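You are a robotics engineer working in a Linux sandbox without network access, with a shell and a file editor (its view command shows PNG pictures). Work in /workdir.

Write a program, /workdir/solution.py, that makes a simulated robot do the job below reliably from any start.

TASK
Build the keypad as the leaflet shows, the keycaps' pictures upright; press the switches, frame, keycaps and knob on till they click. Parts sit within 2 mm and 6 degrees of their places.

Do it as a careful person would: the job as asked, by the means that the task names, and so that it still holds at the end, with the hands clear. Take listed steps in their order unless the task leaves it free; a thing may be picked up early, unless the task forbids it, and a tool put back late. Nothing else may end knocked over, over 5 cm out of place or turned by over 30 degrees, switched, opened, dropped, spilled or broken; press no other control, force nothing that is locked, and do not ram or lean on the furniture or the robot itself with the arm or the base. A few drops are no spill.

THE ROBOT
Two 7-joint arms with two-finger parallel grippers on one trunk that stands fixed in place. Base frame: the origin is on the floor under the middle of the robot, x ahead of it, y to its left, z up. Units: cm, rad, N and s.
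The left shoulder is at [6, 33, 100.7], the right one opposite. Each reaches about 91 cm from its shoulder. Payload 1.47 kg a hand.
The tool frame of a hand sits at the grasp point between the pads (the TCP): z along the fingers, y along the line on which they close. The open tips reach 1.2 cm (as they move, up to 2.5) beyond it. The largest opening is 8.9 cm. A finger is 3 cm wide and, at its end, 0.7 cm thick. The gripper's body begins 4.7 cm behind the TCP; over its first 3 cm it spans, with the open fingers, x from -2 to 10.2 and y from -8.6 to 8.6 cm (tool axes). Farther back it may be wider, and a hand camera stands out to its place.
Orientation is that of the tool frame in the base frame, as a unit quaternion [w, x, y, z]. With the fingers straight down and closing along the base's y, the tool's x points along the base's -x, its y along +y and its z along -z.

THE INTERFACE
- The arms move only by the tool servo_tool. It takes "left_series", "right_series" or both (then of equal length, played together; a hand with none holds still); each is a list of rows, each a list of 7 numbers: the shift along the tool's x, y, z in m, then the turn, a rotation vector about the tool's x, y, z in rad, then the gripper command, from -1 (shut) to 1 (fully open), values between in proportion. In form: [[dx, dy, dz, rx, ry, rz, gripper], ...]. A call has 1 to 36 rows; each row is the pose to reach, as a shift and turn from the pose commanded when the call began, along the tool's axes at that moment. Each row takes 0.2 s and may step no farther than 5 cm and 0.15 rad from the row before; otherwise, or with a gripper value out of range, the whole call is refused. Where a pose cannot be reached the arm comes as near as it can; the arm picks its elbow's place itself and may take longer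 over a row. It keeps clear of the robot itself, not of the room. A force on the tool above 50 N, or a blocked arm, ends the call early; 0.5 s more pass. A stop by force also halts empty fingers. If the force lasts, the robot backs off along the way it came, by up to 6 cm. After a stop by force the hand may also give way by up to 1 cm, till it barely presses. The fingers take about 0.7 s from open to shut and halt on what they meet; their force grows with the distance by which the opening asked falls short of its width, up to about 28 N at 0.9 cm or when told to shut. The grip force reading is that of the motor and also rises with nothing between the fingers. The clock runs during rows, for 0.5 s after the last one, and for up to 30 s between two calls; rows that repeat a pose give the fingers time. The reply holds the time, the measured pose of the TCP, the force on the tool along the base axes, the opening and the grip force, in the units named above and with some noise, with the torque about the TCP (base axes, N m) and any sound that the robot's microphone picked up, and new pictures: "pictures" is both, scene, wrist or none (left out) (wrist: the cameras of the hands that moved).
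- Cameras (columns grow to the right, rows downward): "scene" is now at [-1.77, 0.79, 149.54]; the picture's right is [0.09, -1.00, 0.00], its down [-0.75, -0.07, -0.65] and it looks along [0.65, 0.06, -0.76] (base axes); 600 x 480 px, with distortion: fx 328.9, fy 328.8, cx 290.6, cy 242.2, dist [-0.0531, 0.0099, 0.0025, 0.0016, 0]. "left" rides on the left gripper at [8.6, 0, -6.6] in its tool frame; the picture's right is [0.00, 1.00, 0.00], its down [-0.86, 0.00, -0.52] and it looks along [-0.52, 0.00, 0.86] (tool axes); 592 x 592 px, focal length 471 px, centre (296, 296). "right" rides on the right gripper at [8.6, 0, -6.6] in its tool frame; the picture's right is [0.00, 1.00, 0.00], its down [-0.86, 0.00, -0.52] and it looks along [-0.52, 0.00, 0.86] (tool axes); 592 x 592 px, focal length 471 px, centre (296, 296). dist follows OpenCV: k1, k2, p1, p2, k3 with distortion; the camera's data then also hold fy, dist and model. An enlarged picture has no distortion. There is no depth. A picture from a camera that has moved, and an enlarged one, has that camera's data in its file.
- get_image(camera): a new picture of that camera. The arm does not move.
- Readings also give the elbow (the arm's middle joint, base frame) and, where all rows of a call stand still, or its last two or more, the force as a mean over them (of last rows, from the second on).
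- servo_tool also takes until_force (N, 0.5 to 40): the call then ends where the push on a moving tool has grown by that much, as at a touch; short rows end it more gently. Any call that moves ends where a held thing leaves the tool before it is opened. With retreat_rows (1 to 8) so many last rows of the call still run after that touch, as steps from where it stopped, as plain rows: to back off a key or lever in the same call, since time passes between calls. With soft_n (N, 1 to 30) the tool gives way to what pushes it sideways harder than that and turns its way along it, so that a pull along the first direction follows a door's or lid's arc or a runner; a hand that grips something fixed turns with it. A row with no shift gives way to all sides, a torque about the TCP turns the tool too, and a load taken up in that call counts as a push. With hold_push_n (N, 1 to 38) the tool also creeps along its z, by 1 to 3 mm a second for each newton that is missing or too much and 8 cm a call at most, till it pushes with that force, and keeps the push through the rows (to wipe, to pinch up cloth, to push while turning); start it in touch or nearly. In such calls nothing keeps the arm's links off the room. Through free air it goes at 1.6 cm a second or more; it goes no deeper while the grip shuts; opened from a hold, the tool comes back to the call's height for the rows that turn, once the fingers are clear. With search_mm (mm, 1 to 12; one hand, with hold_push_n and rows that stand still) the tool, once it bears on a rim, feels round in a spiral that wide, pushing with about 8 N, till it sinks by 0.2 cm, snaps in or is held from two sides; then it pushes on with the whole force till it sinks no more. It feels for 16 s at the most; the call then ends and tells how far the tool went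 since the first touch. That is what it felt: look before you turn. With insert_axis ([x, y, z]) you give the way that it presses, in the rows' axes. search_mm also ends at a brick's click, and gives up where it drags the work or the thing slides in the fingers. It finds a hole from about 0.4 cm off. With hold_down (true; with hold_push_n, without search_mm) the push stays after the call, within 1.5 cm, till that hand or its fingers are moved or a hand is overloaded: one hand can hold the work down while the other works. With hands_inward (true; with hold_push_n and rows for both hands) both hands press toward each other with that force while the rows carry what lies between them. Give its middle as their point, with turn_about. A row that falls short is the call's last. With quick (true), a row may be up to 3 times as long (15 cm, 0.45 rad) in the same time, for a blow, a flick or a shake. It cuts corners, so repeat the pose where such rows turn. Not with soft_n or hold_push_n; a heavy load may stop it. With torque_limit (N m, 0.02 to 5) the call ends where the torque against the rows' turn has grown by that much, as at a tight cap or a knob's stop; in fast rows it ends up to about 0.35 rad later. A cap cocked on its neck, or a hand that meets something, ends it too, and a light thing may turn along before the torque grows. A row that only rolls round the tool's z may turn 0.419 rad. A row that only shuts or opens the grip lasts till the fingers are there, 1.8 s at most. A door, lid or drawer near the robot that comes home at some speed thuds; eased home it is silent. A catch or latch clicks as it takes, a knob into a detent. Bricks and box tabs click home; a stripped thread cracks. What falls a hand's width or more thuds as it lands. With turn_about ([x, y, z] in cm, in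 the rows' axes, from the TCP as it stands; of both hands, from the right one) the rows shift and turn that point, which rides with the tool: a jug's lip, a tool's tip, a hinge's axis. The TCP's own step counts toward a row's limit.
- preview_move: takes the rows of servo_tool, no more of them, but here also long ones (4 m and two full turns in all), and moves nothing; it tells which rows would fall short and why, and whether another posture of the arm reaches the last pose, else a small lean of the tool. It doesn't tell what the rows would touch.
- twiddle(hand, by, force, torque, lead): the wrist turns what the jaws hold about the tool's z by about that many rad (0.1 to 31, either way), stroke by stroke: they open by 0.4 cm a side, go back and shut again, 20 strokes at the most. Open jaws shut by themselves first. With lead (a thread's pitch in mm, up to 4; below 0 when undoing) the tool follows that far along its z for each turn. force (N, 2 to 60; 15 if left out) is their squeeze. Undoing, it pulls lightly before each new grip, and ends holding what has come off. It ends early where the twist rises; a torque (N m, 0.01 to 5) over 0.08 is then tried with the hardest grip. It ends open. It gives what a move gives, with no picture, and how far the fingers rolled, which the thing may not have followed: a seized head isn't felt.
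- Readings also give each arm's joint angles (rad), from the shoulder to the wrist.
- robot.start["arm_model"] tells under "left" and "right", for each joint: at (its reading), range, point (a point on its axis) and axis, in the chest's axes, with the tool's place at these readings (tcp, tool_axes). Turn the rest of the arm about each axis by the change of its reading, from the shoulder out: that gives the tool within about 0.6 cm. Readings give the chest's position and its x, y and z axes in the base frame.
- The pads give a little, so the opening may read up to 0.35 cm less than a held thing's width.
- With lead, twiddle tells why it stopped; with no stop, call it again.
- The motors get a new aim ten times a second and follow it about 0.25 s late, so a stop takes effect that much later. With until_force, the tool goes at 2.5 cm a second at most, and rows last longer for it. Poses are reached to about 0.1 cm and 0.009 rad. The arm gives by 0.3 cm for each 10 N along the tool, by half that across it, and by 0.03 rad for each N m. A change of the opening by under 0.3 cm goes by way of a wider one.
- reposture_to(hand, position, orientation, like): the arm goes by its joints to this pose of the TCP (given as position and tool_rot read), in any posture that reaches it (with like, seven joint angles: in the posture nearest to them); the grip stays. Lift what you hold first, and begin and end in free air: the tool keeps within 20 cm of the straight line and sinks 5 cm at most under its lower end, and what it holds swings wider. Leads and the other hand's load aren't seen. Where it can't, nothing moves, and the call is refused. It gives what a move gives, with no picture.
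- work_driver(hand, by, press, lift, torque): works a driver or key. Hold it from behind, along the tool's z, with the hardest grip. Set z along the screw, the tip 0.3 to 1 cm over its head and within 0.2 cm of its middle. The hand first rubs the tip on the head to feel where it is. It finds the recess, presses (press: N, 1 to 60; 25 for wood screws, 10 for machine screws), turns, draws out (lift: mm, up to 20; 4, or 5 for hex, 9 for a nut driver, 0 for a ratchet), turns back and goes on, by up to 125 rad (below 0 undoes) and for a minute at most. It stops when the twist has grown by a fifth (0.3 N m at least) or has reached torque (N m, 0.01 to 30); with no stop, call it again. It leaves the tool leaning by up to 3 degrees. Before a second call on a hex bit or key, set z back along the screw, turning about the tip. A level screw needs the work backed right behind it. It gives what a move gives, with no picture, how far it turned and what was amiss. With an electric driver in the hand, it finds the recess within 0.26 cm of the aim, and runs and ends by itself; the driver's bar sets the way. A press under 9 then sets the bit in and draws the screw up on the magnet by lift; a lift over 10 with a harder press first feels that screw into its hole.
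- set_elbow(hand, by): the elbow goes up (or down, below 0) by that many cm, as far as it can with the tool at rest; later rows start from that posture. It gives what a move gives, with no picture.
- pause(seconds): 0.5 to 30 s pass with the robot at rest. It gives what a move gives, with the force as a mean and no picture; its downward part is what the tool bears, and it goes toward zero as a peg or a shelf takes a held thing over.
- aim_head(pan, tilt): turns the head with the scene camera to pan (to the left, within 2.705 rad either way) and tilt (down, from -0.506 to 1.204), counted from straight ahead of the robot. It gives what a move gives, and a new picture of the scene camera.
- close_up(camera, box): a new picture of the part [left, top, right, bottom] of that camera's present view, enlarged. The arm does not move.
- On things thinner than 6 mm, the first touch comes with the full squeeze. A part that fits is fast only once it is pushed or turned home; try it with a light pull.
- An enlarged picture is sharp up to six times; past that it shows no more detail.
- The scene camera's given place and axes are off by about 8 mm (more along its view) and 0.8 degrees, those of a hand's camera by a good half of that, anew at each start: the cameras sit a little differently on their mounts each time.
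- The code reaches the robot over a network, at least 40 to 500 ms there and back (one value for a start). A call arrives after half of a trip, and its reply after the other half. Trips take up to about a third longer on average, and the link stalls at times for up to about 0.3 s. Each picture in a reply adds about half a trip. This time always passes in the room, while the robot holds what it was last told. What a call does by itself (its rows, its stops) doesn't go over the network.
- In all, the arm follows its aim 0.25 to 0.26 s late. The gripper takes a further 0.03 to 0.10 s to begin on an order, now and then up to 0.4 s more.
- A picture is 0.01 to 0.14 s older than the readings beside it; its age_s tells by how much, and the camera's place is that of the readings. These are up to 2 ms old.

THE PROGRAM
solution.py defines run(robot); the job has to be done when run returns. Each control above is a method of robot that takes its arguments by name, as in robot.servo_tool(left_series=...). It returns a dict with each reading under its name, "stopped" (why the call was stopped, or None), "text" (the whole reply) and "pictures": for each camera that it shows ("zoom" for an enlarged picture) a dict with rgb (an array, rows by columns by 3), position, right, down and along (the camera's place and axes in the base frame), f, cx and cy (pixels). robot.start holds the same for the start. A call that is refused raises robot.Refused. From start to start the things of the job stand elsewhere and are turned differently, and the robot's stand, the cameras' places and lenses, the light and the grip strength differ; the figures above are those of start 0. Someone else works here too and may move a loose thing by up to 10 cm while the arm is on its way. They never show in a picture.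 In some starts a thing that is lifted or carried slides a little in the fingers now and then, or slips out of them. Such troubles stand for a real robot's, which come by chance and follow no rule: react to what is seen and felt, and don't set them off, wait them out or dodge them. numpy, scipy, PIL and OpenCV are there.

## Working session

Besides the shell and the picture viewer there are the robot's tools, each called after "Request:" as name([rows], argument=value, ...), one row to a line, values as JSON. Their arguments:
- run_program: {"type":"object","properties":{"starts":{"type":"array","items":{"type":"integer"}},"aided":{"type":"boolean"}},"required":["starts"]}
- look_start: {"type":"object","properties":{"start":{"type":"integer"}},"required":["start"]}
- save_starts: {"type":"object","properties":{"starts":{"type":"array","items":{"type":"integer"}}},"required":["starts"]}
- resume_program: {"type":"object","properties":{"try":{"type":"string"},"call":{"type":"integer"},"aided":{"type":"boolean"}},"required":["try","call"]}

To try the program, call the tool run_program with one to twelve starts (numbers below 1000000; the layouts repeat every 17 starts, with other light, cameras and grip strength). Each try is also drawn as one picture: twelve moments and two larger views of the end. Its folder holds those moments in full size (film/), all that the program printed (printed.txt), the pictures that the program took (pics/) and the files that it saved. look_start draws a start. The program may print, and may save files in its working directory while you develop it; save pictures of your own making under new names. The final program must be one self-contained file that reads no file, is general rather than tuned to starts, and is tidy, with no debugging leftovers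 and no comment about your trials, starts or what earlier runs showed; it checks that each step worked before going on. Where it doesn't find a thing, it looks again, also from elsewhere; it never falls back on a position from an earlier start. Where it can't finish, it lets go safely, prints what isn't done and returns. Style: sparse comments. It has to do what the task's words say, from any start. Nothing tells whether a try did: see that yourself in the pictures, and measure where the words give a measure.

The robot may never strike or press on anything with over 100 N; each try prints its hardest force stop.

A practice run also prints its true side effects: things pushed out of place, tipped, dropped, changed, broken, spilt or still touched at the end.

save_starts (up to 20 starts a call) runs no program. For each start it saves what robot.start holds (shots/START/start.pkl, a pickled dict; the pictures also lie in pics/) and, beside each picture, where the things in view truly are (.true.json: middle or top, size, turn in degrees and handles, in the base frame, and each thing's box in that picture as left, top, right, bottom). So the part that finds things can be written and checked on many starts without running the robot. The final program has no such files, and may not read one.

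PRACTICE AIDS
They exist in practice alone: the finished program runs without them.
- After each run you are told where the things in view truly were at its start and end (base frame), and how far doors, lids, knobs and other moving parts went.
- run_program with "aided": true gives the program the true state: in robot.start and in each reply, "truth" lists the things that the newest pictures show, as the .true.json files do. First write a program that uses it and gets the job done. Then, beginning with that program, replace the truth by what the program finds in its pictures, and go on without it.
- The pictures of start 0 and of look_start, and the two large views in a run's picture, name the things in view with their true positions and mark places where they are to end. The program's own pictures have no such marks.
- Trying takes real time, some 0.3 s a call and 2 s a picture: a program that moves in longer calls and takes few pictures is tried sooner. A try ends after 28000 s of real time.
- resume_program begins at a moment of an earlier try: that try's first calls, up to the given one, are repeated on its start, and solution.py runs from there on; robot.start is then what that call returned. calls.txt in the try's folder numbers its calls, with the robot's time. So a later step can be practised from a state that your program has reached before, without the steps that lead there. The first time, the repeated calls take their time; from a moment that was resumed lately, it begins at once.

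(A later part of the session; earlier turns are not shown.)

Request:
run_program(starts=[4,1,2,10,11,14,15,16], aided=true)

```text
start 4: the program ran to its end; ended at 1858 s after 789 calls; force stops 0; side effects: none; picture: runs/028_start4/film.png
truly, at the start (base frame, cm): keypad case middle [70.0, -6.0, 72.9], turned -90.0 degrees; damping pad middle [57.0, 15.1, 73.9], turned -68.0 degrees; circuit board middle [63.5, 17.7, 74.9], turned -68.0 degrees; brass plate middle [70.4, 20.6, 73.9], turned -68.0 degrees; key switch middle [61.5, 2.7, 72.8], turned -108.0 degrees; keycap middle [54.9, -38.4, 72.6], turned 164.0 degrees; key switch middle [53.9, 4.9, 72.8], turned -68.0 degrees; keycap middle [74.1, -36.3, 72.6], turned -175.0 degrees; key switch middle [62.2, -9.7, 72.8], turned -57.0 degrees; keycap middle [64.3, -27.9, 72.6], turned -124.0 degrees; key switch middle [76.2, -21.3, 72.8], turned -125.0 degrees; keycap middle [76.0, -28.0, 72.6], turned 7.0 degrees; key switch middle [79.9, -0.4, 72.8], turned 55.0 degrees; keycap middle [63.8, -4.2, 72.6], turned -32.0 degrees; top frame middle [78.5, 23.9, 74.2], turned -68.0 degrees; volume knob middle [53.4, -16.9, 72.9], turned -18.0 degrees
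truly, at the end (base frame, cm): keypad case middle [54.9, -6.1, 72.9], turned -99.0 degrees; damping pad middle [55.6, 8.1, 73.1], turned -73.0 degrees; circuit board middle [63.5, 17.7, 74.9], turned -68.0 degrees; brass plate middle [70.4, 20.6, 73.9], turned -68.0 degrees; key switch middle [61.5, 2.7, 72.8], turned -108.0 degrees; keycap middle [54.9, -38.4, 72.6], turned 164.0 degrees; key switch middle [53.9, 4.9, 72.8], turned -68.0 degrees; keycap middle [74.1, -36.3, 72.6], turned -175.0 degrees; key switch middle [62.2, -9.7, 72.8], turned -57.0 degrees; keycap middle [64.3, -27.9, 72.6], turned -124.0 degrees; key switch middle [76.2, -21.3, 72.8], turned -125.0 degrees; keycap middle [76.0, -28.0, 72.6], turned 7.0 degrees; keycap middle [63.8, -4.2, 72.6], turned -32.0 degrees; top frame middle [78.5, 23.9, 74.2], turned -68.0 degrees; volume knob middle [53.4, -16.9, 72.9], turned -18.0 degrees; parts rest middle [68.1, 19.6, 72.9], turned -68.0 degrees
drop pad 148
forced
the pad is not where it was
the pad is not where it was
the pad is not where it was
the pad is not where it was
Not finished: the pad is not found. Not fitted: pad, board, plate, switch, switch, switch, switch, switch, frame, microphone, camera, screen, chat, exit, knob.
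calls 789 cpu 408

start 1: the program ran to its end; ended at 1167 s after 452 calls; force stops 0; side effects: none; picture: runs/028_start1/film.png
truly, at the start (base frame, cm): keypad case middle [70.0, -6.0, 72.9], turned -90.0 degrees; damping pad middle [57.4, 18.1, 73.9], turned -88.0 degrees; circuit board middle [64.4, 18.3, 74.9], turned -88.0 degrees; brass plate middle [71.9, 18.5, 73.9], turned -88.0 degrees; key switch middle [75.6, -22.5, 72.8], turned 84.0 degrees; keycap middle [69.5, -18.6, 72.6], turned -81.0 degrees; key switch middle [52.2, -24.0, 72.8], turned -151.0 degrees; keycap middle [78.7, -7.6, 72.6], turned -5.0 degrees; key switch middle [72.0, -33.7, 72.8], turned 66.0 degrees; keycap middle [64.3, -1.2, 72.6], turned 79.0 degrees; key switch middle [52.1, -9.9, 72.8], turned -57.0 degrees; keycap middle [56.5, -8.4, 72.6], turned -51.0 degrees; key switch middle [63.3, -33.8, 72.8], turned 120.0 degrees; keycap middle [59.5, -4.6, 72.6], turned 95.0 degrees; top frame middle [80.7, 18.7, 74.2], turned -88.0 degrees; volume knob middle [81.0, 1.6, 72.9], turned 109.0 degrees
truly, at the end (base frame, cm): keypad case middle [54.1, 2.4, 72.9], turned -92.0 degrees; damping pad middle [54.1, 2.4, 72.6], turned -92.0 degrees; circuit board middle [59.2, 11.4, 74.6], turned -91.0 degrees; brass plate middle [71.9, 18.5, 73.9], turned -88.0 degrees; key switch middle [75.6, -22.5, 72.8], turned 84.0 degrees; keycap middle [69.5, -18.6, 72.6], turned -81.0 degrees; key switch middle [52.2, -24.0, 72.8], turned -151.0 degrees; keycap middle [78.7, -7.6, 72.6], turned -5.0 degrees; key switch middle [72.0, -33.7, 72.8], turned 66.0 degrees; keycap middle [64.3, -1.2, 72.6], turned 79.0 degrees; key switch middle [52.1, -9.9,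 72.8], turned -57.0 degrees; keycap middle [56.5, -8.4, 72.6], turned -51.0 degrees; key switch middle [63.3, -33.8, 72.8], turned 120.0 degrees; keycap middle [59.4, 1.9, 72.6], turned 94.0 degrees; top frame middle [80.7, 18.7, 74.2], turned -88.0 degrees; volume knob middle [81.0, 1.6, 72.9], turned 109.0 degrees
drop pad 124
forced
drop board 212
forced
the fingers met something beside the board
the fingers met something beside the board
the fingers met something beside the board
the fingers met something beside the board
the fingers met something beside the board
the fingers met something beside the board
the fingers met something beside the board
Not finished: the board could not be fitted. Not fitted: board, plate, switch, switch, switch, switch, switch, frame, microphone, camera, screen, chat, exit, knob.
calls 452 cpu 197

start 2: the program ran to its end; ended at 2685 s after 1153 calls; force stops 0; side effects: none; picture: runs/028_start2/film.png
truly, at the start (base frame, cm): keypad case middle [57.4, 12.5, 72.9], turned 177.0 degrees; damping pad middle [53.9, 24.3, 73.9], turned -90.0 degrees; circuit board middle [60.9, 24.4, 74.9], turned -90.0 degrees; brass plate middle [68.4, 24.4, 73.9], turned -90.0 degrees; key switch middle [76.0, -12.2, 72.8], turned 53.0 degrees; keycap middle [62.1, -7.3, 72.6], turned -102.0 degrees; key switch middle [73.7, -23.8, 72.8], turned 1.0 degrees; keycap middle [68.8, 0.9, 72.6], turned -8.0 degrees; key switch middle [68.3, 8.0, 72.8], turned 81.0 degrees; keycap middle [78.0, -5.9, 72.6], turned -4.0 degrees; key switch middle [52.0, 1.4, 72.8], turned -107.0 degrees; keycap middle [68.5, -8.8, 72.6], turned 46.0 degrees; key switch middle [52.5, -15.1, 72.8], turned -80.0 degrees; keycap middle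 [58.8, 2.4, 72.6], turned 144.0 degrees; top frame middle [77.2, 24.5, 74.2], turned -90.0 degrees; volume knob middle [59.0, -11.7, 72.9], turned -144.0 degrees
truly, at the end (base frame, cm): keypad case middle [58.0, -2.2, 72.9], turned -131.0 degrees; circuit board middle [57.9, -2.2, 73.9], turned -132.0 degrees; brass plate middle [58.1, -2.2, 73.6], turned -131.0 degrees; key switch middle [58.9, -1.1, 74.1], turned 49.0 degrees; keycap middle [62.1, -7.3, 72.6], turned -102.0 degrees; key switch middle [73.7, -23.8, 72.8], turned 1.0 degrees; keycap middle [68.8, 0.9, 72.6], turned -8.0 degrees; key switch middle [68.3, 8.0, 72.8], turned 81.0 degrees; keycap middle [78.0, -5.9, 72.6], turned -4.0 degrees; key switch middle [52.0, 1.4, 72.8], turned -107.0 degrees; keycap middle [68.5, -8.8, 72.6], turned 46.0 degrees; key switch middle [61.5, 1.6, 74.0], turned 138.0 degrees; keycap middle [54.9, 5.9, 72.6], turned 144.0 degrees; top frame middle [77.2, 24.5, 74.2], turned -90.0 degrees; volume knob middle [59.0, -11.7, 72.9], turned -144.0 degrees; parts rest middle [65.9, 24.4, 72.9], turned -90.0 degrees
drop pad 139
forced
the pad is not gripped as it should be
drop board 252
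forced
drop plate 337
forced
the switch is not where it was
drop switch 513
forced
the switch cannot be set down there
the switch is not gripped as it should be
the switch cannot be set down there
the switch is not where it was
the switch cannot be set down there
the switch is not gripped as it should be
the switch cannot be set down there
the switch is not where it was
the switch cannot be set down there
the switch is not where it was
the switch cannot be set down there
the switch has moved
the switch is not where it was
the switch cannot be set down there
Not finished: the switch could not be fitted. Not fitted: switch, switch, switch, switch, frame, microphone, camera, screen, chat, exit, knob.
calls 1153 cpu 285

start 10: the program ran to its end; ended at 1138 s after 475 calls; force stops 0; side effects: none; picture: runs/028_start10/film.png
truly, at the start (base frame, cm): keypad case middle [70.0, -6.0, 72.9], turned -90.0 degrees; damping pad middle [56.1, 19.2, 73.9], turned -87.0 degrees; circuit board middle [63.1, 19.6, 74.9], turned -87.0 degrees; brass plate middle [70.6, 20.0, 73.9], turned -87.0 degrees; key switch middle [73.5, -20.2, 72.8], turned -146.0 degrees; keycap middle [72.0, -31.4, 72.6], turned 110.0 degrees; key switch middle [71.8, 8.0, 72.8], turned -87.0 degrees; keycap middle [53.5, -21.2, 72.6], turned 120.0 degrees; key switch middle [61.3, 0.3, 72.8], turned 32.0 degrees; keycap middle [81.2, -0.7, 72.6], turned 106.0 degrees; key switch middle [62.2, -22.3, 72.8], turned -117.0 degrees; keycap middle [83.2, -20.6, 72.6], turned 64.0 degrees; key switch middle [54.1, -4.4, 72.8], turned -149.0 degrees; keycap middle [55.8, -35.8, 72.6], turned -9.0 degrees; top frame middle [79.4, 20.4, 74.2], turned -87.0 degrees; volume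 knob middle [59.5, -6.6, 72.9], turned 96.0 degrees
truly, at the end (base frame, cm): keypad case middle [55.3, 3.0, 72.9], turned -91.0 degrees; damping pad middle [55.3, 3.1, 72.6], turned -91.0 degrees; circuit board middle [59.6, 5.5, 73.7], turned -91.0 degrees; brass plate middle [70.6, 20.0, 73.9], turned -87.0 degrees; key switch middle [73.5, -20.2, 72.8], turned -146.0 degrees; keycap middle [72.0, -31.4, 72.6], turned 110.0 degrees; keycap middle [53.5, -21.2, 72.6], turned 120.0 degrees; key switch middle [61.3, 0.3, 72.8], turned 32.0 degrees; key switch middle [62.2, -22.3, 72.8], turned -117.0 degrees; keycap middle [83.2, -20.6, 72.6], turned 64.0 degrees; key switch middle [53.8, -11.5, 72.8], turned -149.0 degrees; keycap middle [55.8, -35.8, 72.6], turned -9.0 degrees; top frame middle [79.4, 20.4, 74.2], turned -87.0 degrees; volume knob middle [59.5, -6.6, 72.9], turned 96.0 degrees; parts rest middle [68.1, 19.8, 72.9], turned -87.0 degrees; thumb nut middle [79.5, 58.0, 72.9], turned -90.0 degrees
the switch is not where it was
drop pad 169
forced
drop board 244
forced
the fingers met something beside the board
the board is out of reach
the board is out of reach
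the board is out of reach
the board is out of reach
the board is out of reach
the board is out of reach
Not finished: the board could not be fitted. Not fitted: board, plate, switch, switch, switch, switch, switch, frame, microphone, camera, screen, chat, exit, knob.
calls 475 cpu 276

start 11: the program ran to its end; ended at 1135 s after 513 calls; force stops 0; side effects: none; picture: runs/028_start11/film.png
truly, at the start (base frame, cm): keypad case middle [64.9, 0.9, 72.9], turned 88.0 degrees; damping pad middle [55.9, 29.5, 73.9], turned -114.0 degrees; circuit board middle [62.3, 26.7, 74.9], turned -114.0 degrees; brass plate middle [69.2, 23.6, 73.9], turned -114.0 degrees; key switch middle [82.5, 2.1, 72.8], turned -15.0 degrees; keycap middle [64.2, -22.4, 72.6], turned -156.0 degrees; key switch middle [54.7, -8.7, 72.8], turned 124.0 degrees; keycap middle [71.3, -21.4, 72.6], turned 8.0 degrees; key switch middle [57.7, -25.0, 72.8], turned 81.0 degrees; keycap middle [75.0, -29.5, 72.6], turned -21.0 degrees; key switch middle [75.8, -13.6, 72.8], turned -106.0 degrees; keycap middle [56.4, -15.2, 72.6], turned 125.0 degrees; key switch middle [56.8, 3.9, 72.8], turned 91.0 degrees; keycap middle [76.7, -21.3, 72.6], turned -20.0 degrees; top frame middle [77.3, 20.1, 74.2], turned -114.0 degrees; volume knob middle [49.7, 4.1, 72.9], turned -112.0 degrees
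truly, at the end (base frame, cm): keypad case middle [57.9, -1.5, 72.9], turned -166.0 degrees; damping pad middle [57.9, -1.6, 72.6], turned -166.0 degrees; circuit board middle [57.8, 4.5, 73.1], turned -154.0 degrees; brass plate middle [69.2, 23.6, 73.9], turned -114.0 degrees; keycap middle [64.2, -22.4, 72.6], turned -156.0 degrees; key switch middle [54.7, -8.7, 72.8], turned 124.0 degrees; keycap middle [71.3, -21.4, 72.6], turned 8.0 degrees; key switch middle [57.7, -25.0, 72.8], turned 81.0 degrees; keycap middle [75.0, -29.5, 72.6], turned -21.0 degrees; key switch middle [75.8, -13.6, 72.8], turned -106.0 degrees; keycap middle [56.4, -15.2, 72.6], turned 125.0 degrees; key switch middle [57.6, 2.0, 72.8], turned 114.0 degrees; keycap middle [76.7, -21.3, 72.6], turned -20.0 degrees; top frame middle [77.3, 20.1, 74.2], turned -114.0 degrees; volume knob middle [49.5, 4.1, 72.9], turned -113.0 degrees; parts rest middle [66.9, 24.6, 72.9], turned -114.0 degrees
drop pad 148
forced
the left hand did not get through (stopped in row 5 (left hand): the held thing left the tool; the commanded pose is now the measured one)
drop board 279
forced
the board is out of reach
the fingers met something beside the board
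the board is not gripped as it should be
the fingers met something beside the board
the fingers met something beside the board
the fingers met something beside the board
the fingers met something beside the board
Not finished: the board could not be fitted. Not fitted: board, plate, switch, switch, switch, switch, switch, frame, microphone, camera, screen, chat, exit, knob.
calls 513 cpu 206

start 14: the program ran to its end; ended at 840 s after 347 calls; force stops 0; side effects: none; picture: runs/028_start14/film.png
truly, at the start (base frame, cm): keypad case middle [57.2, 8.1, 72.9], turned 30.0 degrees; damping pad middle [57.1, 30.7, 73.9], turned -107.0 degrees; circuit board middle [63.8, 28.6, 74.9], turned -107.0 degrees; brass plate middle [70.9, 26.3, 73.9], turned -107.0 degrees; key switch middle [60.0, -13.4, 72.8], turned 131.0 degrees; keycap middle [84.3, 6.7, 72.6], turned -117.0 degrees; key switch middle [70.2, 3.4, 72.8], turned 0.0 degrees; keycap middle [77.5, -28.4, 72.6], turned -130.0 degrees; key switch middle [80.0, -4.3, 72.8], turned -156.0 degrees; keycap middle [73.2, -15.3, 72.6], turned -147.0 degrees; key switch middle [59.1, -7.1, 72.8], turned -78.0 degrees; keycap middle [64.2, -1.7, 72.6], turned 24.0 degrees; key switch middle [57.6, -22.5, 72.8], turned -118.0 degrees; keycap middle [70.7, -21.7, 72.6], turned -114.0 degrees; top frame middle [79.3, 23.7, 74.2], turned -107.0 degrees; volume knob middle [52.9, -2.1, 72.9], turned -127.0 degrees
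truly, at the end (base frame, cm): keypad case middle [57.1, 6.6, 72.9], turned -58.0 degrees; damping pad middle [57.8, 12.0, 73.2], turned -64.0 degrees; circuit board middle [63.8, 28.6, 74.9], turned -107.0 degrees; brass plate middle [70.9, 26.3, 73.9], turned -107.0 degrees; key switch middle [60.0, -13.4, 72.8], turned 131.0 degrees; key switch middle [70.2, 3.4, 72.8], turned 0.0 degrees; keycap middle [77.5, -28.4, 72.6], turned -130.0 degrees; keycap middle [73.2, -15.3, 72.6], turned -147.0 degrees; key switch middle [59.1, -7.1, 72.8], turned -78.0 degrees; keycap middle [64.2, -1.7, 72.6], turned 24.0 degrees; key switch middle [57.6, -22.5, 72.8], turned -118.0 degrees; keycap middle [70.7, -21.7, 72.6], turned -114.0 degrees; top frame middle [79.3, 23.7, 74.2], turned -107.0 degrees; volume knob middle [52.9, -2.1, 72.9], turned -127.0 degrees; parts rest middle [68.6, 27.1, 72.9], turned -107.0 degrees
drop pad 121
forced
the pad is not gripped as it should be
Not finished: the pad is not found. Not fitted: pad, board, plate, switch, switch, switch, switch, switch, frame, microphone, camera, screen, chat, exit, knob.
calls 347 cpu 187

start 15: the program ran to its end; ended at 1544 s after 588 calls; force stops 0; side effects: none; picture: runs/028_start15/film.png
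truly, at the start (base frame, cm): keypad case middle [70.0, 4.0, 72.9], turned -90.0 degrees; damping pad middle [56.7, 29.5, 73.9], turned -98.0 degrees; circuit board middle [63.6, 28.6, 74.9], turned -98.0 degrees; brass plate middle [71.0, 27.6, 73.9], turned -98.0 degrees; key switch middle [78.6, 8.2, 72.8], turned 43.0 degrees; keycap middle [58.0, -14.2, 72.6], turned -134.0 degrees; key switch middle [57.5, 9.4, 72.8], turned 65.0 degrees; keycap middle [62.1, -9.9, 72.6], turned 140.0 degrees; key switch middle [63.6, -0.9, 72.8], turned 127.0 degrees; keycap middle [57.4, 0.9, 72.6], turned -57.0 degrees; key switch middle [76.1, -1.9, 72.8], turned -75.0 degrees; keycap middle [69.8, 17.4, 72.6], turned -175.0 degrees; key switch middle [62.6, -19.5, 72.8], turned -104.0 degrees; keycap middle [74.2, -16.1, 72.6], turned -145.0 degrees; top frame middle [79.8, 26.4, 74.2], turned -98.0 degrees; volume knob middle [51.3, -0.8, 72.9], turned -59.0 degrees
truly, at the end (base frame, cm): keypad case middle [56.8, -2.3, 72.9], turned -92.0 degrees; damping pad middle [56.9, -2.3, 72.6], turned -92.0 degrees; circuit board middle [56.8, -2.3, 73.9], turned -92.0 degrees; brass plate middle [53.6, -2.1, 73.2], turned -92.0 degrees; keycap middle [58.0, -14.2, 72.6], turned -134.0 degrees; key switch middle [57.5, 9.4, 72.8], turned 65.0 degrees; keycap middle [62.1, -9.9, 72.6], turned 140.0 degrees; key switch middle [63.6, -0.9, 72.8], turned 127.0 degrees; keycap middle [62.8, 8.6, 72.6], turned -48.0 degrees; key switch middle [62.6, -19.5, 72.8], turned -104.0 degrees; keycap middle [74.2, -16.1, 72.6], turned -145.0 degrees; top frame middle [79.7, 26.4, 74.2], turned -98.0 degrees; volume knob middle [51.2, -0.8, 72.9], turned -58.0 degrees; parts rest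 middle [68.5, 27.9, 72.9], turned -98.0 degrees
drop pad 161
forced
drop board 236
forced
the plate has moved
drop plate 341
forced
the fingers met something beside the plate
the fingers met something beside the plate
the fingers met something beside the plate
the plate is not where it was
the fingers met something beside the plate
the fingers met something beside the plate
Not finished: the plate could not be fitted. Not fitted: plate, switch, switch, switch, switch, switch, frame, microphone, camera, screen, chat, exit, knob.
calls 588 cpu 357

start 16: the program ran to its end; ended at 2729 s after 1196 calls; force stops 0; side effects: none; picture: runs/028_start16/film.png
truly, at the start (base frame, cm): keypad case middle [55.9, -43.1, 72.9], turned -135.0 degrees; damping pad middle [63.9, -16.9, 73.9], turned -127.0 degrees; circuit board middle [69.5, -21.1, 74.9], turned -127.0 degrees; brass plate middle [75.5, -25.6, 73.9], turned -127.0 degrees; key switch middle [49.5, -36.0, 72.8], turned 152.0 degrees; keycap middle [51.4, -60.8, 72.6], turned 96.0 degrees; key switch middle [35.6, -49.0, 72.8], turned -27.0 degrees; keycap middle [45.7, -51.0, 72.6], turned -15.0 degrees; key switch middle [37.2, -39.3, 72.8], turned -22.0 degrees; key switch middle [46.5, -43.9, 72.8], turned -126.0 degrees; keycap middle [65.4, -34.4, 72.6], turned 108.0 degrees; key switch middle [37.1, -60.7, 72.8], turned -133.0 degrees; keycap middle [42.3, -36.4, 72.6], turned 154.0 degrees; top frame middle [82.5, -30.9, 74.2], turned -127.0 degrees; volume knob middle [45.2, -33.4, 72.9], turned 113.0 degrees; leaflet middle [80.5, -56.9, 85.3], turned -137.0 degrees
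truly, at the end (base frame, cm): keypad case middle [66.0, -46.5, 72.9], turned -131.0 degrees; damping pad middle [64.1, -25.0, 73.9], turned -122.0 degrees; circuit board middle [69.4, -20.8, 74.9], turned -124.0 degrees; brass plate middle [75.5, -25.6, 73.9], turned -127.0 degrees; key switch middle [49.5, -36.0, 72.8], turned 152.0 degrees; keycap middle [51.4, -60.8, 72.6], turned 96.0 degrees; keycap middle [45.7, -51.0, 72.6], turned -15.0 degrees; key switch middle [37.2, -39.3, 72.8], turned -22.0 degrees; key switch middle [46.5, -43.9, 72.8], turned -126.0 degrees; keycap middle [65.4, -34.4, 72.6], turned 108.0 degrees; keycap middle [42.3, -36.4, 72.6], turned 154.0 degrees; top frame middle [82.5, -30.9, 74.2], turned -127.0 degrees; volume knob middle [45.2, -33.4, 72.9], turned 113.0 degrees; parts rest middle [73.5, -24.1, 72.9], turned -127.0 degrees
drop pad 101
forced
the pad cannot be set down there
the pad cannot be set down there
the pad cannot be set down there
the pad cannot be set down there
the pad cannot be set down there
the pad cannot be set down there
the pad cannot be set down there
the pad cannot be set down there
the fingers met something beside the pad
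the pad cannot be set down there
the pad cannot be set down there
the pad cannot be set down there
the pad cannot be set down there
Not finished: the pad could not be fitted. Not fitted: pad, board, plate, switch, switch, switch, switch, switch, frame, microphone, camera, screen, chat, exit, knob.
calls 1196 cpu 503
```

```bash
cd /workdir; wc -l src/*.py; cat b.sh; cat drop.txt; cat tr.sh; ls runs | tail -30
```

```text
    67 src/a_geom.py
    80 src/b_shapes0.py
    85 src/b_shapes1.py
    47 src/base0.py
   229 src/c_vision.py
   266 src/d_hand.py
   212 src/e_find.py
   110 src/e_parts.py
    78 src/f_grasp.py
   706 src/f_job.py
    94 src/x_dev.py
    28 src/x_exp.py
    20 src/x_rec.py
  2022 total
# usage: sh b.sh [RESUME path or None] [STOP_AT] [STRICT]
cd /workdir; cat src/a_geom.py src/b_shapes0.py src/b_shapes1.py src/c_vision.py src/d_hand.py src/e_parts.py src/e_find.py src/f_grasp.py src/f_job.py src/x_dev.py > solution.py
echo "RESUME=${1:-None}; STOP_AT=${2:-99}; STRICT=${3:-False}" >> solution.py; python3 -m py_compile solution.py
_sight=Job.sight; DROPPED=set()
def _drop(self):
    part,hand=self.load,self.hand; i=self.parts.index(part)
    if i in DROPS and i not in DROPPED:
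        DROPPED.add(i); rng=np.random.default_rng(int(abs(REC[0].start['left_position'][0])*100)+i+SEED)
        seat=self.case.at@shift(*part.seat)
        if part.long:
            s=rng.choice([rng.uniform(0.15,0.8),rng.uniform(0.8,1.0)]); goal=seat@shift(0,rng.uniform(-3,3),0)
            T=flat(*(part.at[:3,3]*(1-s)+goal[:3,3]*s)[:2],TABLE+3,yaw_of(part.at)+s*wrap(yaw_of(goal)-yaw_of(part.at)))
        else:
            T=seat@flat(np.clip(part.seat[0]+rng.uniform(-3,3),-6.5,6.5)-part.seat[0],rng.uniform(-2.3,2.3),0,rng.uniform(-0.5,0.5))
        G=T@inv(self.held); G=raised(G,-self.headroom(G)); self.carry(G)
        w=hand.opening; hand.open_to(hand.width+1.0,3); hand.open_to(w,3)
        P('DROP',part.name,desc(inv(self.case.at)@G@self.held)); print('drop',part.name,REC[0].n)
        raise Trouble('forced')
    _sight(self)
Job.sight=_drop
# sh tr.sh run from-pattern lines
grep -v "^    find\|settle.*True" runs/$1/trace.txt | sed 's/servo_tool//; s/the commanded pose.*//; s/rv\[ *-\?0\. *-\?0\. */y[/g; s/  */ /g; s/stopped in row [0-9]* ([a-z]* hand)://' | cut -c1-190 | grep -E -m ${5:-9} -B${4:-0} -A${3:-20} "$2"
025_start106
025_start107
025_start108
025_start109
025_start110
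025_start111
025_start114
025_start115
026_start0
026_start105
026_start107
026_start115
026_start13
026_start16
026_start4
026_start8
027_start0
027_start105
027_start107
027_start13
027_start16
027_start4
028_start1
028_start10
028_start11
028_start14
028_start15
028_start16
028_start2
028_start4
```

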